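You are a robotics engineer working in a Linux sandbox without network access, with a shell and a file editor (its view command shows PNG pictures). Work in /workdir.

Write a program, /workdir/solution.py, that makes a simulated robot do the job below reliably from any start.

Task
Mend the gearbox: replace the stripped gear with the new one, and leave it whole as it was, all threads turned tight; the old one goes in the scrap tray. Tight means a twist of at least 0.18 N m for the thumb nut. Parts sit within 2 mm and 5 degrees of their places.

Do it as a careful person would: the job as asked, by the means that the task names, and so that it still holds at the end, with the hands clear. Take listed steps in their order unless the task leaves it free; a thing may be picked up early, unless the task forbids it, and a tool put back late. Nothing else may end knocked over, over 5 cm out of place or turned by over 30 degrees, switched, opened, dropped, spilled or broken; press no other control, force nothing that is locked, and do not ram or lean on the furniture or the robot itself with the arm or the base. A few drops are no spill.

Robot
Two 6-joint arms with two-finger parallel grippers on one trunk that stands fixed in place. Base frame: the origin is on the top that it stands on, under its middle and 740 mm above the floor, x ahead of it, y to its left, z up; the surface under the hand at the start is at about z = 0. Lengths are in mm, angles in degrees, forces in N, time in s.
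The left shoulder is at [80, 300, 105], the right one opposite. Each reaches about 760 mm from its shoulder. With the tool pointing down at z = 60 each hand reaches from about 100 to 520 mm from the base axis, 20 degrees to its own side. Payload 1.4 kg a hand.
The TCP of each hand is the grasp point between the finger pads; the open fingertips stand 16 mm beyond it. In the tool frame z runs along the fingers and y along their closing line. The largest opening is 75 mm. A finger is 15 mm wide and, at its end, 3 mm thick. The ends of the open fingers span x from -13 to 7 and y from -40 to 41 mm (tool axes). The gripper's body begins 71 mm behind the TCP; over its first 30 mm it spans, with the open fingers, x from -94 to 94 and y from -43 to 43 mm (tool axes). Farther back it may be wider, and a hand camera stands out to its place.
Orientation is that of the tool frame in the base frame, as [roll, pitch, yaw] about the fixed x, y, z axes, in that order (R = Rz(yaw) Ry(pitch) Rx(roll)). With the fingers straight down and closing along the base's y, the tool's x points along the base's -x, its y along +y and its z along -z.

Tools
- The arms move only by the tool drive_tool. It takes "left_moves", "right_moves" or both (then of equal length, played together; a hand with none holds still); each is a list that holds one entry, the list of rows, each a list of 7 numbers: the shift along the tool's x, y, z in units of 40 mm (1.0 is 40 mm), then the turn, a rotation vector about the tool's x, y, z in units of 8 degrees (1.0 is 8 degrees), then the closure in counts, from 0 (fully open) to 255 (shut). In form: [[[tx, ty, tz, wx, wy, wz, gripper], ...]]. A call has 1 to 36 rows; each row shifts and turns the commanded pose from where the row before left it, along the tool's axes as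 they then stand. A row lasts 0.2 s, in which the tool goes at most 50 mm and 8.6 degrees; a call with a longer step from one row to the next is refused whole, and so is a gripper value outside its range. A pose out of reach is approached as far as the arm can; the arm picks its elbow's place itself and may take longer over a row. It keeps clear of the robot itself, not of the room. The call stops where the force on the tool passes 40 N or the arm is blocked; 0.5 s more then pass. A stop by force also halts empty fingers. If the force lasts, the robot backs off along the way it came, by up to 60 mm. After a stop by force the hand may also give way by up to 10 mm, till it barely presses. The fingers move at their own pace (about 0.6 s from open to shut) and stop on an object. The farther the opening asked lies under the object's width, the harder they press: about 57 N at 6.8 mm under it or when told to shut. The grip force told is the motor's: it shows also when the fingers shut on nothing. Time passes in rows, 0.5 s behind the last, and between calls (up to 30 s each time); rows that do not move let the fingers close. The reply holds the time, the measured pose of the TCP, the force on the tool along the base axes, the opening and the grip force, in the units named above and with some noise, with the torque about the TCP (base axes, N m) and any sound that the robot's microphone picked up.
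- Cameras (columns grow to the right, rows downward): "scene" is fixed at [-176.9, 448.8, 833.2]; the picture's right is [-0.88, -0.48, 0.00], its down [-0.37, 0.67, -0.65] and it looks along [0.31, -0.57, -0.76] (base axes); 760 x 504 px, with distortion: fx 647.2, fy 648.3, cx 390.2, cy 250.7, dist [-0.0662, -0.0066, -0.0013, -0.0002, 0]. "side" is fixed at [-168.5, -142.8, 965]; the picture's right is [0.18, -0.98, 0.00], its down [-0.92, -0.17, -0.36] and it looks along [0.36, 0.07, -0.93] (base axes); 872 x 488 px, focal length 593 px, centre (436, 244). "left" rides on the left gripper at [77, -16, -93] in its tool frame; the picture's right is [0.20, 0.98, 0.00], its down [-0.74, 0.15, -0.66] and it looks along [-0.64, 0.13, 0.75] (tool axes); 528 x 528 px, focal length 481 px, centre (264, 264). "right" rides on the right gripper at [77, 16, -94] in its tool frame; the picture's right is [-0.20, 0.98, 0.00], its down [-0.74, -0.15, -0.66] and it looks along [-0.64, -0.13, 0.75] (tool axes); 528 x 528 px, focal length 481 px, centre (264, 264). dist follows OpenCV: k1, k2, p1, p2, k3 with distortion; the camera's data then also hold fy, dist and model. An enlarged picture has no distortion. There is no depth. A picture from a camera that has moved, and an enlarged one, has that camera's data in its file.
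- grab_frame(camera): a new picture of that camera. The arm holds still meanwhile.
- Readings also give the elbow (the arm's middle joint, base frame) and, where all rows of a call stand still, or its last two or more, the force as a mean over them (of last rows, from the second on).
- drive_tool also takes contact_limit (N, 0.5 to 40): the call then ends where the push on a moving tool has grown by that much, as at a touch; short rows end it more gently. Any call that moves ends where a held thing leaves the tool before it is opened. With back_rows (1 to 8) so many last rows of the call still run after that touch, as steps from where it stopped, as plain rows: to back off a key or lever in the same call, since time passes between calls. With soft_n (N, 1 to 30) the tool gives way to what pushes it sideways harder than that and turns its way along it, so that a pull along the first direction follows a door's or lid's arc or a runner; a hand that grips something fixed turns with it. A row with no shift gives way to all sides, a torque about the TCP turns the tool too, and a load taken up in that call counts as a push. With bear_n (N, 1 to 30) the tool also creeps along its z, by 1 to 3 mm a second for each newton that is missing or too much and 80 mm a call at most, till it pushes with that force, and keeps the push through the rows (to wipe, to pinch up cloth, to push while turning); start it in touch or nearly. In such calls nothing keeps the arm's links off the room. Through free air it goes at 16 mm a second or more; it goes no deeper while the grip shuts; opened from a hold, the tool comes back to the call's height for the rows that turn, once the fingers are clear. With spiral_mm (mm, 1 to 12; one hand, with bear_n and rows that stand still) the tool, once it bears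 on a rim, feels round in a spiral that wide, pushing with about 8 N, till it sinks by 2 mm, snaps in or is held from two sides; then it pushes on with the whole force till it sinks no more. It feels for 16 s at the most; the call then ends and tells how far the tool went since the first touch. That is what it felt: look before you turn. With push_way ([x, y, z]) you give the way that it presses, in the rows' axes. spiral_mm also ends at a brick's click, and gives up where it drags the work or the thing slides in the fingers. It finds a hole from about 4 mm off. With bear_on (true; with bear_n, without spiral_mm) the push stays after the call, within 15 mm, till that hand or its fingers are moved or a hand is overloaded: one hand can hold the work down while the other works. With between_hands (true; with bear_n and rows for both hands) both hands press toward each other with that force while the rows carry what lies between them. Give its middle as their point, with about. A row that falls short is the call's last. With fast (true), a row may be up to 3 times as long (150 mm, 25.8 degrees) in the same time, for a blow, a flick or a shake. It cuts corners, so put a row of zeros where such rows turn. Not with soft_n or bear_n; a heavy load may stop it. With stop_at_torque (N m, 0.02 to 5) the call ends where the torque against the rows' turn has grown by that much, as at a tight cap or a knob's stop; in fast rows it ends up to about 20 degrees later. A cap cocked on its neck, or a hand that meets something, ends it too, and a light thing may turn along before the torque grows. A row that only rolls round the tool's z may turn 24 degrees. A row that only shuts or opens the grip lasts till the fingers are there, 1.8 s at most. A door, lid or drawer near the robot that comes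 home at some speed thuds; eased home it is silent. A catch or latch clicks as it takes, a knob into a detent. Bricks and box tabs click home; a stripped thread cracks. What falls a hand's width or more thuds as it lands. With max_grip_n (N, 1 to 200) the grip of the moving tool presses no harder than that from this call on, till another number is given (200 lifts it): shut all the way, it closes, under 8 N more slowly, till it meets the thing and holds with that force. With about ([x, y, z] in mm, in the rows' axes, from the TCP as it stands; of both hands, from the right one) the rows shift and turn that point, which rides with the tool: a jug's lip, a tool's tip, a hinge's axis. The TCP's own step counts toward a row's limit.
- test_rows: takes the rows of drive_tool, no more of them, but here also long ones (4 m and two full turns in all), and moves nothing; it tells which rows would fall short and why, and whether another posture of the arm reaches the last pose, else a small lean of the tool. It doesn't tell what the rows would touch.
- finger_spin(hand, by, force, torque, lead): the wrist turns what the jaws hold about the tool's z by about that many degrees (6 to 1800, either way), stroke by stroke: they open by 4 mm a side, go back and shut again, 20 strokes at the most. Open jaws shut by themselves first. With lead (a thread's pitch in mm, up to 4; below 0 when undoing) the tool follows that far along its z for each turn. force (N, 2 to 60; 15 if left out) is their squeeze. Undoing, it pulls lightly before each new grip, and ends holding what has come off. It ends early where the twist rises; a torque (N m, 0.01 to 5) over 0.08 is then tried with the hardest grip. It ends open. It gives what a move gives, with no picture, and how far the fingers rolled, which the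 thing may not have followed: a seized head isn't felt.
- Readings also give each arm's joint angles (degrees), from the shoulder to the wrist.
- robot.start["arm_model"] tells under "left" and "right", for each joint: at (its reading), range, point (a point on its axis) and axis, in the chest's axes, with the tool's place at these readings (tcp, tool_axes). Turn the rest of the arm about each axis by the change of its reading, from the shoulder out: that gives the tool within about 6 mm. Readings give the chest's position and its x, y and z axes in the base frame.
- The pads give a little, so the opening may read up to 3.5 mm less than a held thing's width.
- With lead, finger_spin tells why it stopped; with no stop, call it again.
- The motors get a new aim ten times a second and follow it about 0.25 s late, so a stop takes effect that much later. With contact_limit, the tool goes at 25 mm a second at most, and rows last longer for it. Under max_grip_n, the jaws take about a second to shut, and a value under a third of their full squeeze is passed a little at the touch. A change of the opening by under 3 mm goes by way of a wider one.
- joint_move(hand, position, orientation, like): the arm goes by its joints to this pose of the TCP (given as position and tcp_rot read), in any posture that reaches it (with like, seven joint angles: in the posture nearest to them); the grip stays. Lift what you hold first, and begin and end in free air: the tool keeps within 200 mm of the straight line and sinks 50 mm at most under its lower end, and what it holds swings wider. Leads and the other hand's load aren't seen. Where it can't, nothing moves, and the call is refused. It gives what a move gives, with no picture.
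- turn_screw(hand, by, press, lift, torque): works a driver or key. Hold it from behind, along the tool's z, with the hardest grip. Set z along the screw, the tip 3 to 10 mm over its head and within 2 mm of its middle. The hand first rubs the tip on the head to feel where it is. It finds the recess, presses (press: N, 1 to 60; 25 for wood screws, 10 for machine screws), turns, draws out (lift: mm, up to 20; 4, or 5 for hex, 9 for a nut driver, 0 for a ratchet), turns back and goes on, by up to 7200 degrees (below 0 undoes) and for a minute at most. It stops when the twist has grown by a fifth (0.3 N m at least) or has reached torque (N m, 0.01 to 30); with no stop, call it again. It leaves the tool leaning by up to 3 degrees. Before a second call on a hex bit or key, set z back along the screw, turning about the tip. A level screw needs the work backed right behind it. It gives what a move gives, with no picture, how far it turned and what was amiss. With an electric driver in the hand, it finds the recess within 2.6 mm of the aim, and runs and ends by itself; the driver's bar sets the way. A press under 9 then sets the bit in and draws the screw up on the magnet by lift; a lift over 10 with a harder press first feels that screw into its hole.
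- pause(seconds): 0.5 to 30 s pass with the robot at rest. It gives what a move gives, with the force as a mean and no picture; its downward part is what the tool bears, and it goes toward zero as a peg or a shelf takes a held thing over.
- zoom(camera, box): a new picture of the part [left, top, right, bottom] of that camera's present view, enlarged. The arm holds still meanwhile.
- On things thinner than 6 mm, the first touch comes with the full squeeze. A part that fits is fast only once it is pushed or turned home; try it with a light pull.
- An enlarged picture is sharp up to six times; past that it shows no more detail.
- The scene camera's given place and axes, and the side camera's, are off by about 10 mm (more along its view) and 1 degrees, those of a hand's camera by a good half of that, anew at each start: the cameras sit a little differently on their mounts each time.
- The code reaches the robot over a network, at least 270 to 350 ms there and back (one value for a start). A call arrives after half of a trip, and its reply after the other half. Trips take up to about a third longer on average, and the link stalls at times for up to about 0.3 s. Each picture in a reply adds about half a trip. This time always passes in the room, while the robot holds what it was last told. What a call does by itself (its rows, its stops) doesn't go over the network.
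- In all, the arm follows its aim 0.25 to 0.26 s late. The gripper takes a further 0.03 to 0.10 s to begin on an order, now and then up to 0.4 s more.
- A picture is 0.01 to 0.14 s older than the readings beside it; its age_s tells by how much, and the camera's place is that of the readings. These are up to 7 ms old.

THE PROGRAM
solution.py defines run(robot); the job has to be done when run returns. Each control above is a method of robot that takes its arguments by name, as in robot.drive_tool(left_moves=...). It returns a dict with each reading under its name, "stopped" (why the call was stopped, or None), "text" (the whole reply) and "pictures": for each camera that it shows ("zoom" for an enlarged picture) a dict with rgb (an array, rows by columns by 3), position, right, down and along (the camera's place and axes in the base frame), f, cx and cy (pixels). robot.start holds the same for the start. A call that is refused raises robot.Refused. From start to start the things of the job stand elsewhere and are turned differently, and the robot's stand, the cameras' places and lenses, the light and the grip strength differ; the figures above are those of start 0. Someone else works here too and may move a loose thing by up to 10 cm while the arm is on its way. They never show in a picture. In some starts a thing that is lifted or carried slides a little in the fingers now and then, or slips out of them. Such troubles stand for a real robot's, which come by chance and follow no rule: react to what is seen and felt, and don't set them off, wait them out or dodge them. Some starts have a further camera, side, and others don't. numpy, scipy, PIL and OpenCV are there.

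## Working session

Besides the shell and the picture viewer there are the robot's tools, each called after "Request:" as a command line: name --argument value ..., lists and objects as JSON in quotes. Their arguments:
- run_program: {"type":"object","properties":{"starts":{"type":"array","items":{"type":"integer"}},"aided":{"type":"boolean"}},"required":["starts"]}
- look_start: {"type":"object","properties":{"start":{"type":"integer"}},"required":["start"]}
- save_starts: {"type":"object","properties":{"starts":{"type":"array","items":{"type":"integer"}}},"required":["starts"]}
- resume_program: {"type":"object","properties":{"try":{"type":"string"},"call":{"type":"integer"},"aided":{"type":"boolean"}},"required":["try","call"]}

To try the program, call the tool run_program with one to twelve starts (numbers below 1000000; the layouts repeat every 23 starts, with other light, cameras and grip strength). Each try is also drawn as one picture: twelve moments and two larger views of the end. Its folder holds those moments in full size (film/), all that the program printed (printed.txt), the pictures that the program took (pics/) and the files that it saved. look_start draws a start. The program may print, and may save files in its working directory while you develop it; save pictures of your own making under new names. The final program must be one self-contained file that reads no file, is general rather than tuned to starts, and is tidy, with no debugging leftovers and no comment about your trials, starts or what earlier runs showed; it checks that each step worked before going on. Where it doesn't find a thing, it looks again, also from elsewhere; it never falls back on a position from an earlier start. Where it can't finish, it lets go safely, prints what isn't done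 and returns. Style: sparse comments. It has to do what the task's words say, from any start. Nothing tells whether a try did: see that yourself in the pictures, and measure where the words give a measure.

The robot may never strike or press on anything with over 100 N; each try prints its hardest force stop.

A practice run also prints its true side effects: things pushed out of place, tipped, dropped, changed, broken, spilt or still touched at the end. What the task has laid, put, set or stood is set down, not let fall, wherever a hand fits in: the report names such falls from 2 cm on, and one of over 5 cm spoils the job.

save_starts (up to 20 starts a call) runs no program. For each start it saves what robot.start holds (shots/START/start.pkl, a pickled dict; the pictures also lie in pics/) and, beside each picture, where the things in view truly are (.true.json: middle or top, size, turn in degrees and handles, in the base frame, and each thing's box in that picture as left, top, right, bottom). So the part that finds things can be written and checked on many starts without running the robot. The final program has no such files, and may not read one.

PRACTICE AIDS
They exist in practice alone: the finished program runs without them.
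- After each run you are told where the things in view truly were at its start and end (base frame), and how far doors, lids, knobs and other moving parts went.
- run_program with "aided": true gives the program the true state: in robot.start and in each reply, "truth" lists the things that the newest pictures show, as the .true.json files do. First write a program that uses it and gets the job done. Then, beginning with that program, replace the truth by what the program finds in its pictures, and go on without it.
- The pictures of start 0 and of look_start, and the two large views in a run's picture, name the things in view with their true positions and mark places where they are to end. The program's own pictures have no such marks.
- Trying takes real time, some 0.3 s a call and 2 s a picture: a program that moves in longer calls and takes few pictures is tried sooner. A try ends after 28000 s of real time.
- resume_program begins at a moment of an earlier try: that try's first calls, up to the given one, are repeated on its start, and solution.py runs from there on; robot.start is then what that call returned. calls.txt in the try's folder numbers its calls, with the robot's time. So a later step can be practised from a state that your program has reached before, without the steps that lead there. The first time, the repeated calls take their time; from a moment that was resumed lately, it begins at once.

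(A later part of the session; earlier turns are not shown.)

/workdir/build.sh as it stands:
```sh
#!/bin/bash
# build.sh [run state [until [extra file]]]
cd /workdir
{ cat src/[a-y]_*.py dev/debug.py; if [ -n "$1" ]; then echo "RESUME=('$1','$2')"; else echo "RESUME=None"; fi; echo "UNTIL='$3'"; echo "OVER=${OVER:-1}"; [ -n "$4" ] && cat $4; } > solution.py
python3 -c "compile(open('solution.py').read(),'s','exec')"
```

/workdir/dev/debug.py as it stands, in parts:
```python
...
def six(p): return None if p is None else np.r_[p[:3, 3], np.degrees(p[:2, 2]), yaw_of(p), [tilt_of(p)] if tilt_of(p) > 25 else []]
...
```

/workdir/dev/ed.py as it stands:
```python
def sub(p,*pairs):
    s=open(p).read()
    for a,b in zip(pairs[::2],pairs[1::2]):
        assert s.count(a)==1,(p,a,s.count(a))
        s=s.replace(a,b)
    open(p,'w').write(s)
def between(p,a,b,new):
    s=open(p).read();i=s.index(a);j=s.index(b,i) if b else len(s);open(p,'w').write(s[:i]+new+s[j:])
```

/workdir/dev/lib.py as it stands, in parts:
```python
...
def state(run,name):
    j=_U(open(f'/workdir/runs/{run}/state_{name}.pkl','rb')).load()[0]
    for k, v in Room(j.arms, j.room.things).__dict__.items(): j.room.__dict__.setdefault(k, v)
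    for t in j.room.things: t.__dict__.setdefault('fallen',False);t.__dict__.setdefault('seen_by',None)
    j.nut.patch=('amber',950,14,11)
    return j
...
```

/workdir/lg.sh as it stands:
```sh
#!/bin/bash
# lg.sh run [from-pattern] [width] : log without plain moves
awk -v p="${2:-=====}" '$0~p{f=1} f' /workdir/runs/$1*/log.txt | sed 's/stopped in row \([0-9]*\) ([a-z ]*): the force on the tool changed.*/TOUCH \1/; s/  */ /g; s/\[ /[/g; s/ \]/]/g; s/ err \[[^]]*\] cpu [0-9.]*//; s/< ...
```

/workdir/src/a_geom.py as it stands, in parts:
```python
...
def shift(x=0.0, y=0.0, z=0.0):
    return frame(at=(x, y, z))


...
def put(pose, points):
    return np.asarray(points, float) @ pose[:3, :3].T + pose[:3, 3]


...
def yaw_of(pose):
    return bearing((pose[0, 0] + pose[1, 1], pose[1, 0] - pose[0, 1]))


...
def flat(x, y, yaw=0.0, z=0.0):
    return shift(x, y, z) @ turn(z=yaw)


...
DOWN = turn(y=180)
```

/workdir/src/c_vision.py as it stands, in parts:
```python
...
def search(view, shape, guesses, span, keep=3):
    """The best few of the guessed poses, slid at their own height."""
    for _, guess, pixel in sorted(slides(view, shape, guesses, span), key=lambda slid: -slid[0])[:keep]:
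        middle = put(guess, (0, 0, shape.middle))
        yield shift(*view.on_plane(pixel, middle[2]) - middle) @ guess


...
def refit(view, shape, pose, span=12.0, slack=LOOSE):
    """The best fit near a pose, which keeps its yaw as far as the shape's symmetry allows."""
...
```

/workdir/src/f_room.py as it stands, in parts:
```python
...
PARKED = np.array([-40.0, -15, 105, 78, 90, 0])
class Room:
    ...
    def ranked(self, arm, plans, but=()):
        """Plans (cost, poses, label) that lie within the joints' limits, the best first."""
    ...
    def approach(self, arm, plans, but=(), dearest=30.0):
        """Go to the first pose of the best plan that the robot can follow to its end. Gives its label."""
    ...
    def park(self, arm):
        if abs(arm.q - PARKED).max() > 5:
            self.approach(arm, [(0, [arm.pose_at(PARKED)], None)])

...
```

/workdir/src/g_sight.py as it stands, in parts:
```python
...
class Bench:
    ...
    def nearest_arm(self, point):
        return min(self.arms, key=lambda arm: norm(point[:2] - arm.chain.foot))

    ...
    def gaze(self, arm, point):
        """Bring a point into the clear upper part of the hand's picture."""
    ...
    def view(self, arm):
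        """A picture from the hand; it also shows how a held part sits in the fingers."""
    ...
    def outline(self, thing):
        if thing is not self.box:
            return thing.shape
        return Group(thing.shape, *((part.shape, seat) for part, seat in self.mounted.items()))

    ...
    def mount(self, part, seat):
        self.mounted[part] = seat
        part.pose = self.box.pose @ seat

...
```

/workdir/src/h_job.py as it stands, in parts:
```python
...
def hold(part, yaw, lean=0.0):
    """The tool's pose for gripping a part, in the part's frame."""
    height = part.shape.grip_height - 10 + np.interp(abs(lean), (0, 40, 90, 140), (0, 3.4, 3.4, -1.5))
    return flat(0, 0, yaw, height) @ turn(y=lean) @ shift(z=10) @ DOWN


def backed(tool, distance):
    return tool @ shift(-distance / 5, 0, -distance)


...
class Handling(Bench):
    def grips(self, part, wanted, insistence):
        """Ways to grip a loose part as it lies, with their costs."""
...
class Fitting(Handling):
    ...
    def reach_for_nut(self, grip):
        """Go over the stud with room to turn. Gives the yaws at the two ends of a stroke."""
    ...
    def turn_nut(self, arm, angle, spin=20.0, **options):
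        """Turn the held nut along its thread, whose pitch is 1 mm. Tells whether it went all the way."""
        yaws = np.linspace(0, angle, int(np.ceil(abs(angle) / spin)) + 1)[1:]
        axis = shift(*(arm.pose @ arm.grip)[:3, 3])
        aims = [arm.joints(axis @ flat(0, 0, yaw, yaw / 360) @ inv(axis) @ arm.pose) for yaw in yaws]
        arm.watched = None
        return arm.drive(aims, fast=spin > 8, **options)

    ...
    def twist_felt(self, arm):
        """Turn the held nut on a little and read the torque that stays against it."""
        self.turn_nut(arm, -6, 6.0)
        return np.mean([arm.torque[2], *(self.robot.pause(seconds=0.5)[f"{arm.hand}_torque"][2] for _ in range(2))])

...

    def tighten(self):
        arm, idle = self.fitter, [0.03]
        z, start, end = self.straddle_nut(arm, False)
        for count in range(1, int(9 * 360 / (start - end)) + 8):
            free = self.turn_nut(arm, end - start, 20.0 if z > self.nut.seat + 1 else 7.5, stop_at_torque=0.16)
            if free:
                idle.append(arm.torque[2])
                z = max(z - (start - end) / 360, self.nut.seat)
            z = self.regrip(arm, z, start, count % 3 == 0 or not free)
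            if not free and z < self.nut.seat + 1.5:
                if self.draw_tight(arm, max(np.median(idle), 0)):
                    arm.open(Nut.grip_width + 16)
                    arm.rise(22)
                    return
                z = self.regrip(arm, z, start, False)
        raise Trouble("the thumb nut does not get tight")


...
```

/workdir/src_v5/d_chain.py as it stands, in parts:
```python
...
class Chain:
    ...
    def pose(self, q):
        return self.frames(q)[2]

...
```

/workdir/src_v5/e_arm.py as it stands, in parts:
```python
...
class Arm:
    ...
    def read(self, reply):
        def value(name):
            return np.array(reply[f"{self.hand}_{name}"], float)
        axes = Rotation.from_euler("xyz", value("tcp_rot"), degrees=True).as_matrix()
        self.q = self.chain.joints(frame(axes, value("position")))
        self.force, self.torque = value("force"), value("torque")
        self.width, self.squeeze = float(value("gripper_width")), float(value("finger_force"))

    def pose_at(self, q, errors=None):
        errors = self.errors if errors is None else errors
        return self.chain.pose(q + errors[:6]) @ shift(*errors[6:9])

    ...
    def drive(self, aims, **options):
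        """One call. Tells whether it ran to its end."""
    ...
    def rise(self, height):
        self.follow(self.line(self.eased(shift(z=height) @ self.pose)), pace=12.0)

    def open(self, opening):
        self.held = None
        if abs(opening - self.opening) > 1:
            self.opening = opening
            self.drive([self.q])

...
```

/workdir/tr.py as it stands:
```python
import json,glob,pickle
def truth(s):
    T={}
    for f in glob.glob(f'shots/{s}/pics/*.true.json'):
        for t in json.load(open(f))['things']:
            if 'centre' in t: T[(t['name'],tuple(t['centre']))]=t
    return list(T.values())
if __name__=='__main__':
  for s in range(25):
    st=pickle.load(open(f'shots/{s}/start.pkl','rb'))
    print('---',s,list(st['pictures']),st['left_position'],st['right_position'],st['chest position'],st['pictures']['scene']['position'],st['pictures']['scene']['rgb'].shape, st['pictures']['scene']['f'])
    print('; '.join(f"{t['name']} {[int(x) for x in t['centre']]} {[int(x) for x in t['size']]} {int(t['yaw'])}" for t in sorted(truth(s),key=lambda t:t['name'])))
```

```bash
cd /workdir && cat > /tmp/e.py <<'EOF'
exec(open('dev/ed.py').read())
sub('src/f_room.py', "self.approach(arm, [(0, [arm.pose_at(PARKED)], None)])", "self.approach(arm, [(0, [arm.pose_at(PARKED)], None)], dearest=np.inf)")
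EOF
python3 /tmp/e.py; cat > dev/reach.py <<'EOF'
exec(open('dev/lib.py').read())
j=state('038_start508','remove_nut');r=j.room
r.heights[:]=0;r.heights[-1,-1]=40;r.field=None
for a in j.arms: a.errors[:]=0
for t in r.things: t.pose=None
what=sys.argv[1]
def best(arm,plans,but):
    p=r.ranked(arm,plans,but);return p[0][0] if p else 99
ys=range(60,-561,-30)
print('    ',*[f'{y:4d}' for y in ys])
for x in range(420,-91,-30) if what!='box' else range(420,40,-30):
    row=[]
    for y in ys:
        if what=='gear':
            j.box.pose=flat(900,900);j.new.pose=flat(x,y);arm=j.nearest_arm(j.new.pose[:3,3]);arm.opening=38
            c=best(arm,[(c,[j.new.pose@backed(g,35),j.new.pose@g],g) for c,g in list(j.grips(j.new,None,5))[::3]],[j.new])
        elif what=='box':
            j.box.pose=j.box.home=flat(x,y,-90);arm=j.fitter;arm.opening=48
            j.go=lambda arm,plans,but=(),dearest=0:best(arm,plans,but)
            c=j.reach_for_nut(hold(j.nut,0))
        else:
            arm=j.nearest_arm(np.array([x,y]));arm.opening=75;res=[]
            j.go=lambda arm,plans,but=(),dearest=0:res.append(best(arm,plans[::5],but))
            j.gaze(arm,np.array([x,y,9.]));c=res[0]
        row.append(min(c,99))
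    print(f'{x:4d}',*[f'{c:4.0f}' if c<99 else '   .' for c in row],flush=True)
EOF
(python3 dev/reach.py gear > /tmp/g.txt &  python3 dev/reach.py box > /tmp/b.txt; python3 dev/reach.py gaze > /tmp/z.txt; wait); cat /tmp/g.txt /tmp/b.txt /tmp/z.txt
```

```text
       60   30    0  -30  -60  -90 -120 -150 -180 -210 -240 -270 -300 -330 -360 -390 -420 -450 -480 -510 -540
 420    0    0    0    0    0    0    0    0    0    0    0    0    0    0    0    0    0    0    0    0    0
 390    0    0    0    0    0    0    0    0    0    0    0    0    0    0    0    0    0    0    0    0    0
 360    0    0    0    0    0    0    0    0    0    0    0    0    0    0    0    0    0    0    0    0    0
 330    0    0    0    0    0    0    0    0    0    0    0    0    0    0    0    0    0    0    0    0    0
 300    0    0    0    0    0    0    0    0    0    0    0    0    0    0    0    0    0    0    0    0    0
 270    0    0    0    0    0    0    0    0    0    0    0    0    0    0    0    0    0    0    0    0    0
 240    0    0    0    0    0    0    0    0    0    0    0    0    0    0    0    0    0    0    0    0    0
 210    0    0    0    0    0    0    0    0    0    0    0    0    0    0    0    0    0    0    0    0    0
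 180    0    0    0    0    0    0    0    0    0    0    0    0    0    0    0    0    0    0    0    0    0
 150    0    0    0    0    0    0    0    0    0    0    1    4    5    4    1    0    0    0    0    0    0
 120    0    0    0    0    0    0    0    0    0    1    7   23   32   22    7    4    0    0    0    0    0
  90    0    0    0    0    0    0    0    0    3   14   34   57   83   59   37   15    4    0    0    0    0
  60    2    4    5    4    1    0    0    0    6   33   53   94    .   94   53   33    5    0    0    0    0
  30    6   19   33   22    7    1    0    0    5   15   37   59   83   57   34   14    3    0    0    0    0
   0   11   40   70   40   11    1    0    0    0    4    7   22   32   25    7    1    0    0    0    0    0
 -30    4   20   37   19    4    1    0    0    0    0    1    4    6    7    4    0    0    0    0    0    0
 -60    3    6   18    5    3    0    0    0    0    0    0    0    0    2    0    0    0    0    0    0    0
 -90    2    4   13    3    2    0    0    0    0    0    0    0    0    2    0    0    0    0    0    0    0
       60   30    0  -30  -60  -90 -120 -150 -180 -210 -240 -270 -300 -330 -360 -390 -420 -450 -480 -510 -540
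 420    .    .    .    .    .    .    3    3    2    1    1    0    0    0    1    1    2    3    .    .    .
 390    .    .    .    .    .    3    1    0    0    0    0    0    0    0    0    0    0    0    2    3    .
 360    2    .    .    .    2    0    0    0    0    0    0    0    0    0    0    0    0    0    0    0    2
 330    0    2    .    2    0    0    0    0    0    0    0    0    0    0    0    0    0    0    0    0    0
 300    0    0    2    0    0    0    0    0    0    0    0    0    0    0    0    0    0    0    0    0    0
 270    0    0    0    0    0    0    0    0    0    0    0    0    0    0    0    0    0    0    0    0    0
 240    0    0    0    0    0    0    0    0    0    0    0    0    0    0    0    0    0    0    0    0    0
 210    0    0    0    0    0    0    0    0    0    0    0    0    0    0    0    0    0    0    0    0    0
 180    0    0    0    0    0    0    0    0    0    0    0    0    0    0    0    0    0    0    0    0    0
 150    0    0    0    0    0    0    0    0    0    0    1    5    9    6    1    1    0    0    0    0    0
 120    0    0    0    0    0    0    0    0    0    1    .    .    .    .    .    1    1    0    0    0    0
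  90    1    0    0    0    1    0    0    0    1    6    .    .    .    .    .    5    1    0    0    0    0
  60    2    2    3    2    2    2    0    0    1   10    .    .    .    .    .   10    1    0    0    0    0
       60   30    0  -30  -60  -90 -120 -150 -180 -210 -240 -270 -300 -330 -360 -390 -420 -450 -480 -510 -540
 420    1    1    1    1    1    1    1    1    1    1    1    1    1    1    1    1    1    1    1    1    1
 390    1    1    1    1    1    1    1    1    1    1    1    1    1    1    1    1    1    1    1    1    1
 360    1    1    1    1    1    1    1    1    1    1    1    1    1    1    1    1    1    1    1    1    1
 330    1    1    1    1    1    1    1    1    1    1    1    1    1    1    1    1    1    1    1    1    1
 300    1    1    1    1    1    1    1    1    1    1    1    1    1    1    1    1    1    1    1    1    1
 270    1    1    1    1    1    1    1    1    1    1    1    1    1    1    1    1    1    1    1    1    1
 240    1    1    1    1    1    1    1    1    1    1    1    1    1    1    1    1    1    1    1    1    1
 210    1    1    1    1    1    1    1    1    1    1    1    1    1    1    1    1    1    1    1    1    1
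 180    1    1    1    1    1    1    1    1    1    1    1    1    1    1    1    1    1    1    1    1    1
 150    1    1    1    1    1    1    1    1    1    1    1    1    1    1    1    1    1    1    1    1    1
 120    1    1    1    1    1    1    1    1    1    1    1    2    2    2    2    1    1    1    1    1    1
  90    1    1    1    1    1    1    1    1    1    1    2    2    3    2    2    1    1    1    1    1    1
  60    1    1    1    1    1    1    1    1    1    2    2    3   21    3    2    1    1    1    1    1    1
  30    1    1    1    1    1    1    1    1    1    2    2    2    3    2    2    1    1    1    1    1    1
   0    1    1    1    1    1    1    1    1    1    1    2    2    2    2    2    1    1    1    1    1    1
 -30    1    1    1    1    1    1    1    1    1    1    1    1    1    1    1    1    1    1    1    1    1
 -60    1    1    1    1    1    1    1    1    1    1    1    1    1    1    1    1    1    1    1    1    1
 -90    1    1    1    1    1    1    1    1    1    1    1    1    1    1    1    1    1    1    1    1    1
```

```bash
cd /workdir && cat > /tmp/st.py <<'EOF'
import glob,re,numpy as np,sys
sys.path.insert(0,'.')
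from tr import truth
T={s:{x['name']:np.array(x['centre'][:2]) for x in truth(s)} for s in range(23)}
n=0
for f in sorted(glob.glob('runs/*/log.txt')):
    L=open(f).read().split('\n')
    if not any('===== survey' in l for l in L): continue
    if not any('===== fit_new' in l for l in L): continue
    s=int(f.split('start')[1].split('/')[0]);n+=1
    last={'gearbox':T[s%23]['wrist gearbox'],'new gear':T[s%23]['new gear'],'scrap tray':T[s%23]['scrap tray']}
    for i,l in enumerate(L):
        m=re.search(r'\] grip (.*) \[',l)
        if m: last.pop(m[1],None)
        m=re.search(r'look . ([a-z ]*) \[([^\]]*)\]',l)
        if m:
            p=np.array(m[2].split(),float)[:2]
            if m[1] in last and np.linalg.norm(p-last[m[1]])>36: print(f[5:-8],l[:9],m[1],last[m[1]].round(),p.round())
            last[m[1]]=p
print(n)
EOF
python3 /tmp/st.py
```

```text
018_start4 [431 671] cover [ 465. -218.] [ 517. -204.]
019_start1 [238 363] new gear [ 134. -151.] [  75. -166.]
019_start3 [223 362] new gear [  83. -167.] [ 62. -88.]
025_start0 [198 304] cover [ 277. -460.] [ 209. -484.]
025_start26 [141 243] new gear [  84. -167.] [ 137. -187.]
025_start26 [145 246] new gear [ 137. -187.] [ 176. -199.]
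025_start45 [188 313] cover [ 208. -488.] [ 212. -538.]
026_start16 [746 1301 new gear [  55. -108.] [-134. -224.]
026_start16 [754 1317 new gear [-134. -224.] [ 54. -95.]
027_start12 [183 285] stripped gear [81. 80.] [106. 106.]
027_start20 [275 397] cover [ 251. -250.] [ 207. -212.]
027_start7 [187 305] stripped gear [99. 30.] [64. 62.]
028_start236 [219 332] new gear [  23. -146.] [ -24. -214.]
028_start238 [10 13] l gearbox [152. -78.] [121. -58.]
029_start304 [352 492] thumb nut [ 192. -389.] [ 200. -316.]
029_start308 [189 293] new gear [ 293. -280.] [ 351. -302.]
029_start312 [217 321] new gear [ 99. -16.] [154.  42.]
030_start323 [294 430] new gear [ 135. -149.] [ 183. -163.]
031_start434 [223 355] new gear [ 100. -163.] [  78. -100.]
032_start423 [531 1118 cover [ 86. 163.] [ 198. -200.]
032_start423 [589 1280 cover [ 198. -200.] [ 259. -491.]
032_start423 [609 1331 cover [ 259. -491.] [ 175. -232.]
032_start460 [184 292] stripped gear [100.  71.] [146.  54.]
037_start484 [537 774] thumb nut [ 283. -326.] [ 321. -272.]
037_start487 [224 344] new gear [ 184. -221.] [ 250. -216.]
038_start510 [252 364] cover [  78. -509.] [ 142. -561.]
038_start515 [191 302] new gear [ 293. -279.] [ 312. -196.]
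100
```

```bash
cd /workdir && for r in 514 517 516; do ./lg.sh 038_start$r "===== fit_nut" 175 | grep -v "route z\|settled\| no: \|ranked\|seat \|seconds=0.5" | awk '/===== check_tray/{exit} {print}' | tail -26; echo; done
```

```text
[377 583] r shut<grip_nut<regrip<tighten 2 p [133.9 -51.5 108.3] F [-0.2 -1.3 -0.1] Tz -0.01 w 30.1 58.1
[378 589] r turn_nut<tighten<fit_nut<attempt 20 fast=False stop_at_torque=0.16 p [144.5 -54.1 109.7] F [0.3 4.6 -0.8] Tz 0.01 w 30.1 58.4
[379 590] r open<regrip<tighten<fit_nut 1 p [142.9 -53.7 111.3] F [-0.3 0.5 -0.5] Tz -0.02 w 48.0 0.0
[380 593] r regrip<tighten<fit_nut<attempt 8 fast=True p [133.5 -51.5 108.4] F [0. 1. -0.4] Tz 0.01 w 48.0 0.1
[381 595] r shut<grip_nut<regrip<tighten 2 p [133.7 -51.8 108.2] F [1.5 0.6 0.4] Tz -0.02 w 30.1 58.6
[382 600] r turn_nut<tighten<fit_nut<attempt 20 fast=False stop_at_torque=0.16 p [143.2 -53.8 108.5] F [0. 1.5 -0.7] Tz -0.03 w 30.1 57.8 stopped in row 19 (right hand): the t
[383 601] r open<regrip<tighten<fit_nut 1 p [143.2 -53.9 108.4] F [0.5 0. -0.4] Tz -0.02 w 47.7 0.1
[384 603] r regrip<tighten<fit_nut<attempt 7 fast=True p [133.3 -51.6 107.7] F [-0.2 1.5 1.] Tz -0.01 w 47.7 0.1
[385 603] look r gearbox [135.3 -74.6 -0. 0. -0.1 -28.6] 0.73
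[386 605] r settle<grip_nut 1 p [134.3 -51.7 107.7] F [1. -0.6 -0.1] Tz -0.01 w 47.7 0.0
[387 607] r shut<grip_nut<regrip<tighten 2 p [134.1 -52. 107.7] F [-0.7 0.5 0.] Tz 0.02 w 30.9 58.3
[388 608] r turn_nut<twist_felt<draw_tight 1 fast=False p [134.8 -51.8 107.5] F [-0.3 -1.3 -0.1] Tz 0.2 w 30.9 58.0
[390 611] TWIST 0.16
[391 612] r turn_nut<twist_felt<draw_tight 1 fast=False p [135.1 -52.1 107.] F [-0.8 -2. 0.4] Tz 0.22 w 30.9 58.3
[393 614] TWIST 0.167
[394 616] r turn_nut<twist_felt<draw_tight 1 fast=False p [135.6 -52.3 106.8] F [-3.7 -2.2 -0.3] Tz 0.24 w 30.9 58.6
[396 618] TWIST 0.237
[397 619] r turn_nut<twist_felt<draw_tight 1 fast=False p [136.2 -50.3 106.6] F [-2.1 -0.5 -0.3] Tz 0.38 w 30.9 58.7
[399 622] TWIST 0.267
[400 623] r open<tighten<fit_nut<attempt 1 p [136. -50.7 107.1] F [-0.1 0.2 0.1] Tz 0.04 w 47.5 0.0
[401 624] r rise<tighten<fit_nut 2 p [136. -52.5 129.] F [-0.5 -0.1 -0.4] Tz 0.0 w 47.5 0.1
[401 624] ===== check_box call 401 real 1080
[402 626] r open<gaze<check_box<attempt 1 p [136.6 -52.3 129.5] F [1.2 0.2 -1.3] Tz -0.01 w 74.6 0.1
[405 628] r travel<approach<go 6 p [139.3 -72.1 150.4] F [0.2 -0.1 -0.7] Tz -0.01 w 74.6 0.1
[406 628] look r gearbox [136.4 -73. -0.2 -0.2 0.4 -31.] 0.83
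[407 628] look r gearbox [136.1 -72.4 0.2 -0.1 0.4 -31.2] 0.87

[339 530] l settle<grip_nut 1 p [154.2 151. 104.4] F [-0.3 0.3 -0.4] Tz -0.02 w 48.3 0.0
[340 532] l shut<grip_nut<regrip<tighten 2 p [154.5 150.5 104.4] F [0.5 -2. 1.2] Tz -0.01 w 30.2 56.6
[341 537] l turn_nut<tighten<fit_nut<attempt 20 fast=False stop_at_torque=0.16 p [150.8 150.5 103.1] F [-1.7 -1.1 0.1] Tz 0.06 w 30.2 55.7
[342 538] l open<regrip<tighten<fit_nut 1 p [149.8 150.3 103.5] F [0.6 -1.2 0.2] Tz 0.04 w 48.3 0.0
[343 540] l regrip<tighten<fit_nut<attempt 8 fast=True p [155. 150.8 103.3] F [0.2 0.4 0.3] Tz 0.0 w 48.3 0.0
[344 542] l shut<grip_nut<regrip<tighten 2 p [155. 150.4 103.5] F [-1.7 0.3 0.6] Tz 0.04 w 30.3 56.6
[345 547] l turn_nut<tighten<fit_nut<attempt 20 fast=False stop_at_torque=0.16 p [151.1 150. 102.7] F [2.4 0.1 0.2] Tz 0.0 w 30.3 55.9 stopped in row 19 (left hand): the torqu
[346 549] l open<regrip<tighten<fit_nut 1 p [150.7 150.1 102.6] F [0.5 0.3 0.3] Tz -0.05 w 48.4 0.0
[347 551] l regrip<tighten<fit_nut<attempt 7 fast=True p [154.4 150.1 103.9] F [-0.3 0.7 -0.8] Tz -0.02 w 48.4 0.0
[348 551] look l gearbox [155.6 148.9 0. -0. -0.1 -108.4] 0.73
[349 554] l shut<grip_nut<regrip<tighten 2 p [154.5 149.8 104.2] F [1.8 -1.8 0.] Tz -0.06 w 30.5 57.2
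[350 555] l turn_nut<twist_felt<draw_tight 1 fast=False p [154.2 149.6 104.1] F [-1.4 0.4 0.4] Tz 0.2 w 30.5 56.6
[352 557] TWIST 0.133
[353 558] l turn_nut<twist_felt<draw_tight 1 fast=False p [154.1 149.1 104.2] F [-1.4 1.9 -0.1] Tz 0.29 w 30.5 56.3
[355 561] TWIST 0.2
[356 562] l turn_nut<twist_felt<draw_tight 1 fast=False p [153.7 149.1 104.2] F [0.2 -0.8 0.7] Tz 0.29 w 30.5 56.4
[358 565] TWIST 0.22
[359 566] l turn_nut<twist_felt<draw_tight 1 fast=False p [155.3 149.1 104.2] F [-1.2 3.3 -0.8] Tz 0.45 w 30.5 56.4
[361 568] TWIST 0.307
[362 570] l open<tighten<fit_nut<attempt 1 p [153.8 149. 104.] F [0. 0.5 -0.5] Tz 0.03 w 48.0 0.1
[363 571] l rise<tighten<fit_nut 2 p [154.1 149.8 126.3] F [-0.3 0.6 -0.4] Tz 0.04 w 48.0 0.0
[363 571] ===== check_box call 363 real 910
[364 572] l open<gaze<check_box<attempt 1 p [153.6 150. 126.3] F [-0.4 -0.5 0.1] Tz 0.01 w 74.7 0.0
[367 576] l travel<approach<go 11 p [145.2 162.1 143.2] F [-1. 0. -0.3] Tz 0.03 w 74.7 0.0
[368 576] look l gearbox [156.4 148.8 0.4 0.2 0.3 -110.6] 0.83
[369 576] look l gearbox [156.6 149.4 0.4 0.2 0.1 -110.7] 0.83

[380 579] r open<regrip<tighten<fit_nut 1 p [153.4 -45.2 107.4] F [0.9 -0.3 -0.2] Tz 0.02 w 48.1 0.2
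[381 581] r regrip<tighten<fit_nut<attempt 8 fast=True p [154.3 -41.4 108.6] F [0.3 -0.7 0.] Tz -0.01 w 48.1 0.0
[382 583] r shut<grip_nut<regrip<tighten 2 p [154. -41. 108.8] F [0. 1.8 2.2] Tz -0.05 w 30.2 52.9
[383 588] r turn_nut<tighten<fit_nut<attempt 20 fast=False stop_at_torque=0.16 p [154.1 -45.7 107.1] F [-2. -1.5 0.2] Tz -0.06 w 30.2 53.5 stopped in row 18 (right hand): the 
[384 589] r open<regrip<tighten<fit_nut 1 p [154.2 -45.5 107.] F [-0.5 -1. -0.6] Tz -0.07 w 47.9 0.0
[385 591] r regrip<tighten<fit_nut<attempt 7 fast=True p [154.5 -41.3 107.5] F [0.6 1.1 0.7] Tz 0.01 w 47.9 0.1
[386 591] look r gearbox [154.5 -46.4 0. 0.1 0. -81.5] 0.74
[387 593] r settle<grip_nut 1 p [154.2 -40.6 107.3] F [0.2 -0.5 -0.1] Tz -0.03 w 47.9 0.0
[388 595] r shut<grip_nut<regrip<tighten 2 p [153.8 -40.8 106.9] F [-1.7 -0.2 0.2] Tz -0.02 w 30.3 52.8
[389 596] r turn_nut<twist_felt<draw_tight 1 fast=False p [155.1 -41.6 106.9] F [-0.8 -3.5 0.9] Tz 0.2 w 30.3 53.7
[391 599] TWIST 0.14
[392 600] r turn_nut<twist_felt<draw_tight 1 fast=False p [154.9 -41.7 107.] F [0.5 -0.8 -0.9] Tz 0.18 w 30.3 52.7
[394 603] TWIST 0.163
[395 604] r turn_nut<twist_felt<draw_tight 1 fast=False p [155.1 -42.2 107.] F [1.7 -0.5 0.7] Tz 0.33 w 30.3 52.9
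[397 606] TWIST 0.25
[398 607] r turn_nut<twist_felt<draw_tight 1 fast=False p [155.4 -42. 106.8] F [-0.1 0.8 -0.7] Tz 0.29 w 30.2 52.9
[400 610] TWIST 0.23
[401 611] r turn_nut<twist_felt<draw_tight 1 fast=False p [155.8 -41.6 106.8] F [1. 1.1 -0.3] Tz 0.4 w 29.9 51.6
[403 614] TWIST 0.293
[404 615] r open<tighten<fit_nut<attempt 1 p [155. -40.9 107.3] F [-0.4 0.6 -0.9] Tz 0.02 w 47.8 0.2
[405 616] r rise<tighten<fit_nut 2 p [154.9 -42.1 129.7] F [1.5 0.2 -0.3] Tz 0.02 w 47.8 0.0
[405 616] ===== check_box call 405 real 1062
[406 618] r open<gaze<check_box<attempt 1 p [154.2 -42.5 130.] F [-0.1 0. 0.5] Tz 0.02 w 75.0 0.2
[409 620] r travel<approach<go 3 p [144.9 -51.5 151.8] F [0.7 1.3 0.3] Tz 0.01 w 75.0 0.1
[410 620] look r gearbox [155.8 -45.9 0. -0.1 0.1 -81.9] 0.85
[411 620] look r gearbox [155.6 -45.8 0.1 -0.1 0.1 -82.] 0.86
```

```bash
cd /workdir && ./lg.sh 038_start514 "=====" 100 | grep "look . gearbox\|=====" | sed 's/look . gearbox//; s/sits.*//; s/call.*//' | awk '{ if ($3=="=====") printf "\n%s: ",$4; else printf "%s(%s %s %s ",$1,$3,$4,$8}'; echo; cat > /tmp/x.py <<'EOF'
def exp(job, robot):
    arm = job.fitter; r = robot.pause(seconds=0.5)
    for a in job.arms: a.read(r)
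    job.mount(job.nut, shift(z=84)); arm.held, arm.opening, arm.grip = job.nut, 23.5, inv(arm.pose) @ job.nut.pose
    print(six(DOWN @ arm.grip))
    arm.drive([arm.q] * 4, bear_n=8, bear_on=True); print(arm.force, arm.torque * 100)
    for k in range(6):
        job.turn_nut(arm, -6, 6.0, bear_n=8, bear_on=True)
        print(k, arm.pose[:3, 3], round(yaw_of(arm.pose @ DOWN), 1), arm.force, arm.torque[2], *[(lambda r: (r[f'{arm.hand}_force'][2], r[f'{arm.hand}_torque'][2]))(robot.pause(seconds=0.5)) for _ in range(3)], end=' ')
        v = job.view(arm); p, s = refit(v, job.outline(job.box), job.box.pose); print(six(p))
    arm.open(48); arm.rise(22)
EOF
OVER=0 ./build.sh 038_start517 check_box "" /tmp/x.py
```

```text
survey: [10([150.2 -68.9 -30.3] 
remove_nut: [27([132.3 -72. -23.4] [29([129.3 -73.2 -23.3] [31([131.2 -74.4 -23.8] [33([131.4 -75. -23.6] [34([131.2 -74.7 -23.6] [49([131.1 -74.4 -23.5] [64([130.8 -74. -23.4] [78([131.3 -74.2 -23.6] [93([131.6 -74.3 -23.7] 
remove_cover: [125([130.3 -74.2 -23.5] [129([129.5 -74. -23.4] 
scrap_old_gear: [159([130.1 -75.1 -23.5] [162([128.8 -74.3 -23.5] 
fit_new_gear: [230([129.7 -75.3 -23.5] [231([130.3 -75.3 -23.5] [235([130.6 -75.1 -23.5] [237([130.3 -75. -23.7] [240([129.4 -74.7 -23.6] [243([130.3 -75.1 -23.5] 
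fit_cover: [258([129.1 -77.2 -23.7] [262([129.6 -76.7 -23.8] [264([129.6 -76.3 -23.7] [267([129.4 -76.3 -23.7] [270([129.8 -76.6 -23.5] 
fit_nut: [286([130.5 -76.5 -23.7] [290([130. -76.2 -24.] [300([130.3 -77.3 -24.] [302([131.3 -77.9 -24.1] [304([129.9 -77.5 -23.7] [306([130.1 -77.4 -23.8] [307([130.5 -77.8 -23.8] [324([131.4 -77.7 -24.3] [341([133.4 -74.4 -27.5] [358([133.6 -74.4 -27.6] [374([134.5 -74.2 -28.4] [385([135.3 -74.6 -28.6] 
check_box: [406([136.4 -73. -31.] [407([136.1 -72.4 -31.2] 
check_tray: 
clear_hands: 
end: 
```

Request:
resume_program --try "038_start517" --call 349

```text
start 517: the program ran to its end; ended at 596 s after 34 calls; force stops 0; side effects: none; picture: runs/039_start517/film.png
truly, at the start (base frame, mm): wrist gearbox middle [153.0, 149.0, 46.0], turned -108.0 degrees; steel pinion middle [164.0, 183.0, 56.0], turned -93.0 degrees; output gear middle [139.0, 106.0, 56.0], turned -99.0 degrees; new gear middle [107.0, -70.0, 10.0], turned -10.0 degrees; clear cover middle [153.0, 149.0, 76.0], turned -108.0 degrees; thumb nut middle [153.0, 149.0, 93.0], turned -108.0 degrees; stripped gear middle [153.0, 149.0, 56.0], turned -108.0 degrees; scrap tray top [210.0, 380.0, 4.0], turned -90.0 degrees; parts bin middle [525.0, -310.0, 63.0], turned -90.0 degrees; scrap tray middle [210.0, 380.0, 15.0], turned -90.0 degrees; spacer sleeve middle [260.0, 490.0, 15.0], turned -80.0 degrees; lid middle [525.0, 440.0, 153.0], turned -80.0 degrees; leaflet middle [455.0, 81.0, 133.0], turned -98.0 degrees; penetrating oil can middle [525.0, 440.0, 81.0], turned -80.0 degrees
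truly, at the end (base frame, mm): wrist gearbox middle [153.0, 149.0, 46.0], turned -108.0 degrees; steel pinion middle [164.0, 183.0, 56.0], turned -93.0 degrees; output gear middle [139.0, 106.0, 56.0], turned -99.0 degrees; new gear middle [153.0, 149.0, 56.0], turned 72.0 degrees; clear cover middle [153.0, 149.0, 76.0], turned -108.0 degrees; thumb nut middle [153.0, 149.0, 93.0], turned 19.0 degrees; stripped gear middle [211.0, 381.0, 14.0], turned -87.0 degrees; scrap tray top [210.0, 380.0, 4.0], turned -90.0 degrees; scrap tray middle [210.0, 380.0, 15.0], turned -90.0 degrees; leaflet middle [455.0, 81.0, 133.0], turned -98.0 degrees; parts bin middle [525.0, -310.0, 63.0], turned -90.0 degrees; spacer sleeve middle [260.0, 490.0, 15.0], turned -80.0 degrees; knurled nut middle [245.0, -758.0, 7.0], turned -90.0 degrees; knurled nut middle [245.0, -814.0, 7.0], turned -90.0 degrees; parts bin middle [525.0, -690.0, 63.0], turned -87.0 degrees
[   0.     0.8  -20.4   -0.    -0.2 -154.1]
[1.  0.5 5.4] [-17. -20.   2.]
0 [155.4 147.8 103.9] 41.5 [1.2 0.8 8.9] 0.2 (9.4, 0.12) (8.3, 0.1) (8.3, 0.12) [ 154.9  149.    -0.1    0.1   -0.  -108.9]
1 [155.2 147.8 103.7] 35.5 [ 0.2  2.7 11.6] 0.24 (8.1, 0.15) (11.1, 0.18) (7.6, 0.13) [ 154.8  148.8   -0.2    0.1   -0.  -108.9]
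2 [155.2 147.9 103.7] 29.9 [0.6 3.2 9.1] 0.31 (11.9, 0.21) (8.9, 0.18) (8.5, 0.16) [ 154.8  148.6   -0.2    0.1    0.  -109. ]
3 [155.  148.  103.7] 24.8 [1.1 2.8 8.2] 0.34 (8.7, 0.28) (8.0, 0.23) (7.8, 0.24) [ 154.8  148.5   -0.     0.1    0.1 -109. ]
4 [154.9 148.1 103.4] 18.6 [2.3 2.6 8.2] 0.58 (8.7, 0.32) (8.7, 0.31) (7.7, 0.26) [ 154.7  148.4   -0.3    0.1    0.1 -109. ]
5 [154.7 148.  103.4] 13.5 [0.7 2.4 8.9] 0.57 (7.4, 0.45) (8.7, 0.35) (8.2, 0.27) [ 154.3  148.1    0.1    0.1    0.2 -109.1]
```

```bash
cd /workdir && cat > dev/slide.py <<'EOF'
import glob,re,numpy as np,sys
for f in sorted(sum((glob.glob(f'runs/{b}*/log.txt') for b in sys.argv[1:]),[])):
    seg=open(f).read().split('===== ')[1:];S={s.split()[0]:s for s in seg}
    if 'check_box' not in S: continue
    B=lambda s:np.array([np.array(m.split(),float)[[0,1,5]] for m in re.findall(r'look . gearbox \[([^\]]*)\]',S[s])])
    F=lambda s,k:np.array([np.hypot(*np.array(m.split(),float)[:2]) for m in re.findall(k+r'.* F \[([^\]]*)\]',S[s])])
    u,t,c=B('remove_nut'),B('fit_nut'),B('check_box')
    d=lambda a,b:f'{np.hypot(*(a-b)[:2]):4.1f}/{(a-b)[2]:4.1f}'
    print(f[5:-8],'undo',d(u[-1],u[4]),'mid',d(t[0],u[-1]),'strokes',d(t[-1],t[0]),'nudge',d(c[0],t[-1]),'F',F('remove_nut','turn_nut<unscrew').mean().round(1),F('fit_nut','turn_nut<tighten').mean().round(1))
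EOF
python3 dev/slide.py 029 030 038; ./lg.sh 038_start514 "^.(324) " 150 | grep -v settled | head -18
```

```text
029_start235 undo  1.7/ 0.0 mid  2.8/ 0.0 strokes  2.4/ 0.0 nudge  2.4/ 1.1 F 2.4 2.8
029_start301 undo  0.7/ 0.3 mid  1.4/-0.1 strokes  1.3/ 0.2 nudge  0.8/-0.5 F 2.1 1.6
029_start302 undo  1.2/-0.1 mid  1.6/-0.3 strokes  2.9/ 0.3 nudge  1.5/-0.1 F 2.1 1.9
029_start303 undo  0.7/ 0.2 mid  0.4/ 0.1 strokes  1.4/ 0.2 nudge  1.4/-0.6 F 2.3 3.3
029_start304 undo  0.6/ 0.3 mid  2.2/-0.2 strokes  1.0/ 0.3 nudge  0.9/ 0.4 F 3.0 2.0
029_start308 undo  0.4/ 0.2 mid  1.1/-0.2 strokes  2.2/ 0.4 nudge  0.4/-0.2 F 2.1 3.3
029_start309 undo  0.9/-0.2 mid  0.8/ 0.0 strokes  2.4/-1.5 nudge  1.1/-0.4 F 2.0 3.0
029_start310 undo  1.4/ 0.7 mid  1.1/ 0.1 strokes  1.2/ 0.4 nudge  1.4/-0.8 F 2.9 1.9
029_start311 undo  0.5/-0.1 mid  1.9/ 0.2 strokes  1.9/-1.0 nudge  3.7/-4.8 F 1.5 1.9
029_start312 undo  0.6/ 0.2 mid  1.0/-0.2 strokes  3.3/-2.8 nudge  1.2/-0.5 F 2.6 3.2
029_start313 undo  0.4/ 0.0 mid  2.5/ 0.2 strokes  0.6/ 0.0 nudge  1.0/-0.5 F 1.7 2.0
029_start318 undo  0.8/-0.2 mid  2.5/ 0.0 strokes  2.3/ 0.0 nudge  1.1/-0.7 F 2.0 2.1
030_start322 undo  0.3/ 0.1 mid  1.0/-0.3 strokes  1.8/-0.1 nudge  1.3/-0.3 F 2.1 2.9
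030_start323 undo  1.6/-0.1 mid  1.2/-0.1 strokes  1.8/-0.2 nudge  0.1/-0.7 F 2.1 2.2
030_start328 undo  0.6/ 0.0 mid  1.6/-0.2 strokes  1.8/ 0.0 nudge  1.4/-0.3 F 1.7 2.2
030_start329 undo  0.6/ 0.1 mid  0.6/-0.1 strokes  1.5/-0.6 nudge  1.4/-1.2 F 2.2 2.3
030_start330 undo  0.9/ 0.0 mid  1.0/ 0.2 strokes  3.9/-4.3 nudge  3.2/-1.2 F 2.7 3.0
030_start337 undo  0.5/ 0.7 mid  1.3/ 0.3 strokes  1.2/-0.2 nudge  1.0/-0.3 F 1.9 2.3
030_start338 undo  1.1/ 0.1 mid  1.8/ 0.1 strokes  1.2/ 0.1 nudge  0.7/-0.4 F 1.6 1.8
030_start339 undo  1.1/-0.1 mid  3.5/ 0.4 strokes  2.1/-0.2 nudge  0.4/ 0.1 F 2.4 1.8
030_start340 undo  0.8/ 0.0 mid  1.2/ 0.4 strokes  0.3/ 0.0 nudge  2.3/-0.7 F 1.6 1.6
030_start342 undo  0.7/ 0.0 mid  0.2/ 0.2 strokes  4.4/-2.6 nudge  3.6/-6.1 F 1.7 2.3
030_start343 undo  0.0/ 0.0 mid  0.9/ 0.3 strokes  3.5/-2.4 nudge  0.8/-0.9 F 2.0 2.4
030_start344 undo  1.3/ 0.2 mid  1.5/-0.3 strokes  0.4/-1.0 nudge  0.9/-0.2 F 1.9 3.1
038_start506 undo  0.7/ 0.0 mid  0.9/-0.6 strokes  1.2/-0.2 nudge  1.3/-0.9 F 1.9 3.3
038_start507 undo  1.5/ 0.0 mid  0.1/ 0.2 strokes  1.8/ 0.0 nudge  0.8/-1.0 F 1.7 2.8
038_start508 undo  0.4/ 0.0 mid  1.8/-0.3 strokes  0.6/ 0.2 nudge  0.4/-0.1 F 2.5 1.6
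038_start509 undo  1.1/-0.3 mid  2.8/-0.4 strokes  2.6/ 0.7 nudge  2.1/-0.2 F 2.7 2.5
038_start510 undo  0.3/ 0.0 mid  0.7/-0.7 strokes  2.2/ 0.1 nudge  1.7/ 0.0 F 2.0 2.6
038_start511 undo  1.3/-0.1 mid  0.9/ 0.1 strokes  1.8/ 0.2 nudge  1.4/ 0.5 F 2.5 2.2
038_start512 undo  0.5/ 0.1 mid  0.2/-0.2 strokes  1.6/-0.4 nudge  2.2/-0.3 F 2.5 2.1
038_start513 undo  0.8/ 0.1 mid  0.7/ 0.0 strokes  2.5/ 0.3 nudge  2.1/-1.0 F 1.9 2.3
038_start514 undo  0.6/-0.1 mid  2.5/ 0.0 strokes  5.2/-4.9 nudge  1.9/-2.4 F 2.2 3.1
038_start515 undo  0.2/ 0.0 mid  0.4/-0.2 strokes  1.3/ 0.1 nudge  1.2/-0.4 F 1.9 2.1
038_start516 undo  0.5/-0.1 mid  1.0/-0.3 strokes  1.3/ 0.1 nudge  1.4/-0.4 F 2.3 2.6
038_start517 undo  1.1/ 0.0 mid  2.5/ 0.4 strokes  2.0/ 0.1 nudge  0.8/-2.2 F 2.6 2.7
[324 486] look r gearbox [131.4 -77.7 -0.1 0.2 -0.2 -24.3] 0.8
[324 486] seat thumb nut [0.1 0. 88.6 -0.3 0.2 0.] 0.8
[325 488] r settle<grip_nut 1 p [131.1 -56.8 111.5] F [-0.2 0.1 -0.3] Tz 0.03 w 47.6 0.1
[326 489] r settle<grip_nut 1 p [131.3 -55.9 111.3] F [-0.2 -1.1 -0.1] Tz 0.0 w 47.6 0.1
[327 491] r shut<grip_nut<regrip<tighten 2 p [130.6 -55.7 111.3] F [1.5 0.1 -1.] Tz -0.03 w 30.3 57.4
[328 494] r turn_nut<tighten<fit_nut<attempt 8 fast=True stop_at_torque=0.16 p [141.7 -56.3 113.4] F [-1.4 3.5 -0.4] Tz 0.06 w 30.3 58.4
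[329 496] r open<regrip<tighten<fit_nut 1 p [141.4 -56. 113.5] F [-1.2 0.7 -1.1] Tz 0.0 w 47.6 0.0
[330 498] r regrip<tighten<fit_nut<attempt 8 fast=True p [130.5 -56.1 112.9] F [0.5 1. 0.2] Tz -0.04 w 47.6 0.1
[331 499] r settle<grip_nut 1 p [130. -56.3 111.3] F [0.3 0.4 0.4] Tz 0.03 w 47.6 0.1
[332 501] r shut<grip_nut<regrip<tighten 2 p [132.2 -53.4 111.4] F [-0.5 1.2 -0.9] Tz -0.02 w 30.3 58.3
[333 505] r turn_nut<tighten<fit_nut<attempt 8 fast=True stop_at_torque=0.16 p [141.1 -57. 112.8] F [-2.2 3.5 -2.9] Tz -0.01 w 30.6 57.9
[334 506] r open<regrip<tighten<fit_nut 1 p [139. -62.6 113.2] F [-0.2 -0.5 -0.5] Tz -0.02 w 47.5 0.1
[335 508] r regrip<tighten<fit_nut<attempt 8 fast=True p [129.8 -57.3 111.8] F [-0.7 1.4 0.7] Tz 0.02 w 47.5 0.1
[336 509] r settle<grip_nut 1 p [130.2 -56.2 110.3] F [1. 1.1 -0.3] Tz 0.0 w 47.5 0.0
[337 511] r shut<grip_nut<regrip<tighten 2 p [132.3 -52.9 110.5] F [2.2 2.2 -0.7] Tz 0.02 w 30.4 57.9
[338 514] r turn_nut<tighten<fit_nut<attempt 8 fast=True stop_at_torque=0.16 p [141.4 -57.4 111.9] F [-1.4 3. -6.5] Tz 0.01 w 30.4 58.1
[339 515] r open<regrip<tighten<fit_nut 1 p [139.6 -62.9 112.5] F [-0.8 0.3 -0.8] Tz 0.0 w 48.4 0.1
[340 518] r regrip<tighten<fit_nut<attempt 8 fast=True p [128.9 -56.2 110.2] F [-0.4 -0.3 0.3] Tz -0.02 w 48.4 0.1
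```

```bash
cd /workdir && cat > /tmp/e.py <<'EOF'
exec(open('dev/ed.py').read())
sub('src/h_job.py', "        self.turn_nut(arm, -6, 6.0)\n", "        self.turn_nut(arm, -6, 6.0, bear_n=8, bear_on=True)\n",
"""    def tighten(self):
""", """    def tighten(self):
        \"\"\"Run the nut down and draw it tight, bearing on it so that the box stays put.\"\"\"
""",
"self.turn_nut(arm, end - start, 20.0 if z > self.nut.seat + 1 else 7.5, stop_at_torque=0.16)", "self.turn_nut(arm, end - start, 7.5, bear_n=5, stop_at_torque=0.16)")
EOF
python3 /tmp/e.py; OVER=0 ./build.sh 038_start514 fit_nut check_tray
```

```text
(no output)
```

Request:
resume_program --try "038_start514" --call 270

```text
start 514: the program ran to its end; ended at 664 s after 136 calls; force stops 0; side effects: none; picture: runs/040_start514/film.png
truly, at the start (base frame, mm): wrist gearbox middle [152.0, -78.0, 46.0], turned -26.0 degrees; steel pinion middle [120.0, -62.0, 56.0], turned -11.0 degrees; output gear middle [193.0, -97.0, 56.0], turned -17.0 degrees; new gear middle [201.0, -399.0, 10.0], turned 121.0 degrees; clear cover middle [152.0, -78.0, 76.0], turned -26.0 degrees; thumb nut middle [152.0, -78.0, 93.0], turned -26.0 degrees; stripped gear middle [152.0, -78.0, 56.0], turned -26.0 degrees; scrap tray top [210.0, 180.0, 4.0], turned -90.0 degrees; lid middle [525.0, 240.0, 153.0], turned -80.0 degrees; penetrating oil can middle [525.0, 240.0, 81.0], turned -80.0 degrees; spacer sleeve middle [260.0, 290.0, 15.0], turned -80.0 degrees; scrap tray middle [210.0, 180.0, 15.0], turned -90.0 degrees; leaflet middle [471.0, -85.0, 133.0], turned -85.0 degrees; parts bin middle [525.0, -510.0, 63.0], turned -90.0 degrees
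truly, at the end (base frame, mm): wrist gearbox middle [151.0, -78.0, 46.0], turned -26.0 degrees; steel pinion middle [120.0, -62.0, 56.0], turned -11.0 degrees; output gear middle [193.0, -97.0, 56.0], turned -17.0 degrees; new gear middle [152.0, -77.0, 56.0], turned -115.0 degrees; clear cover middle [152.0, -78.0, 76.0], turned -26.0 degrees; thumb nut middle [151.0, -78.0, 93.0], turned 34.0 degrees; stripped gear middle [210.0, 181.0, 14.0], turned -170.0 degrees; scrap tray top [210.0, 180.0, 4.0], turned -90.0 degrees; spacer sleeve middle [260.0, 290.0, 15.0], turned -80.0 degrees; scrap tray middle [210.0, 180.0, 15.0], turned -90.0 degrees; leaflet middle [471.0, -85.0, 133.0], turned -85.0 degrees; lid middle [525.0, 240.0, 153.0], turned -80.0 degrees; penetrating oil can middle [525.0, 240.0, 81.0], turned -80.0 degrees
```

```bash
cd /workdir && ./lg.sh 040_start514 "=====" 170 | grep "turn_nut\|gearbox\|TWIST\|TROUB\|seat" | cut -c1-150 | sed 's/turn_nut<[^ ]*//; s/fast=False//; s/stop_at_torque=0.16//'
```

```text
[286 424] look r gearbox [130.6 -76.7 -0.1 0.1 -0. -23.8] 0.86 sits [-1.2 2.3 105.4 0.6 -0.7 83.4]
[289 429] look r gearbox [130.1 -76.4 0.4 0.1 -0.1 -24.] 0.87 sits [0.1 -0.1 94.3 0.4 -0.1 158.6]
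[291 435] r  15  bear_n=3 p [136.4 -58.5 110.7] F [0.2 2.3 5.8] Tz 0.02 w 29.8 58.4
[299 443] look r gearbox [130.2 -77.3 -0.6 -0.1 -0.2 -23.9] 0.84
[301 447] look r gearbox [131.4 -78.3 -0.7 -0.1 0.4 -24.] 0.83
[303 451] look r gearbox [129.7 -78.1 0. -0. -0.2 -23.6] 0.84
[305 455] look r gearbox [130.2 -77.6 0.2 0.3 -0.4 -23.8] 0.87
[306 455] look r gearbox [130.5 -78.1 -0. 0.3 -0.2 -23.8] 0.87
[306 455] seat thumb nut [0.2 -0.1 89.9 -0.1 0.4 -0.] 0.87
[310 465] r  20  bear_n=5  p [139.9 -58.6 113.6] F [1.3 0.9 4.6] Tz 0.03 w 30.7 58.0
[316 479] r  20  bear_n=5  p [139.3 -58.6 113.] F [1.7 3.3 6.2] Tz 0.08 w 30.3 58.3
[321 490] r  20  bear_n=5  p [139.7 -58.3 112.4] F [1.1 0.2 3.6] Tz 0.1 w 30.4 58.2
[324 494] look r gearbox [130.3 -77.8 -0.4 0.2 -0.3 -23.7] 0.8
[324 494] seat thumb nut [0.2 -0.1 88.8 -0.3 0.4 -0.] 0.8
[327 504] r  20  bear_n=5  p [140. -58.5 112.] F [0.4 1.5 4.2] Tz 0.01 w 30.2 58.8
[332 516] r  20  bear_n=5  p [140.6 -58.3 111.5] F [-0.4 0.9 5.] Tz 0.01 w 30.5 57.5
[337 528] r  20  bear_n=5  p [140.3 -58.3 110.7] F [1.6 1. 5.6] Tz 0.03 w 30.4 57.8
[340 531] look r gearbox [130.5 -78.5 -0.4 0.2 -0.2 -23.6] 0.8
[340 531] seat thumb nut [0.2 -0.1 87.6 -0.4 0.3 -0.] 0.8
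[343 541] r  20  bear_n=5  p [140. -58.5 110.9] F [1.3 0.7 6.6] Tz 0.06 w 30.4 58.5
[348 554] r  20  bear_n=5  p [140.3 -58.5 111.1] F [1.2 1. 5.] Tz 0.0 w 30.0 58.0
[352 566] r  20  bear_n=5  p [140.9 -58.6 109.4] F [1.7 2.1 4.8] Tz 0.04 w 29.8 58.6
[355 569] look r gearbox [130.8 -78.7 -0.2 0.1 -0.2 -23.6] 0.77
[355 569] seat thumb nut [0.1 -0. 86.3 -0.3 0.3 -0.] 0.77
[358 579] r  20  bear_n=5  p [140.3 -58.7 109.7] F [1.6 3.9 6.4] Tz 0.06 w 29.8 57.7
[363 592] r  20  bear_n=5  p [139.5 -58. 109.] F [1.3 -1.1 4.1] Tz 0.02 w 30.0 57.5
[368 604] r  20  bear_n=5  p [140.8 -58.7 109.8] F [2.2 2. 3.9] Tz 0.01 w 29.8 58.1
[371 608] look r gearbox [130.7 -78.8 -0.2 0. -0.1 -23.6] 0.76
[371 608] seat thumb nut [0.2 -0. 85. -0.4 0.3 -0.] 0.76
[374 618] r  20  bear_n=5  p [139.8 -58.6 107.9] F [0.9 2.9 8.] Tz 0.03 w 29.8 57.8
[379 631] r  20  bear_n=5  p [140.5 -57.6 106.9] F [-0.7 0.6 -0.3] Tz -0.02 w 30.0 58.0 s
[382 634] look r gearbox [130.8 -79.1 -0.1 0. -0.1 -23.6] 0.77
[382 634] seat thumb nut [0.2 -0. 84.2 -0.3 0.3 -0.] 0.77
[384 638] r  1  bear_n=8 bear_on=True p [130.7 -56.1 106.5] F [0.2 1. 7.2] Tz 0.22 w 30.5 58.3
[386 641] TWIST 0.157
[387 642] r  1  bear_n=8 bear_on=True p [130.9 -55.9 106.1] F [-0.9 -2.4 5.] Tz 0.28 w 30.5 58.2
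[389 645] TWIST 0.16
[390 646] r  1  bear_n=8 bear_on=True p [131.2 -55.8 105.6] F [-1.3 1.1 8.3] Tz 0.28 w 30.5 58.3
[392 648] TWIST 0.213
[393 649] r  1  bear_n=8 bear_on=True p [131.6 -56. 105.4] F [-1.3 1.8 9.6] Tz 0.32 w 30.5 58.7
[395 652] TWIST 0.277
[396 653] r  1  bear_n=8 bear_on=True p [132. -55.9 105.] F [-2.1 -1.4 8.2] Tz 0.45 w 30.5 57.6
[398 656] TWIST 0.327
[405 662] look r gearbox [132.5 -79.9 -0.5 -0.3 0.3 -24.7] 0.81
[405 662] seat thumb nut [0.1 -0.1 83.6 -0.3 0.5 -0.] 0.81
[406 662] look r gearbox [132.2 -79.4 0. -0.2 0.3 -24.8] 0.86
[406 662] seat cover [0.3 -0.1 68.2 0.2 0.4 0.] 0.86
```

```bash
cd /workdir && OVER=0 ./build.sh
```

```text
(no output)
```

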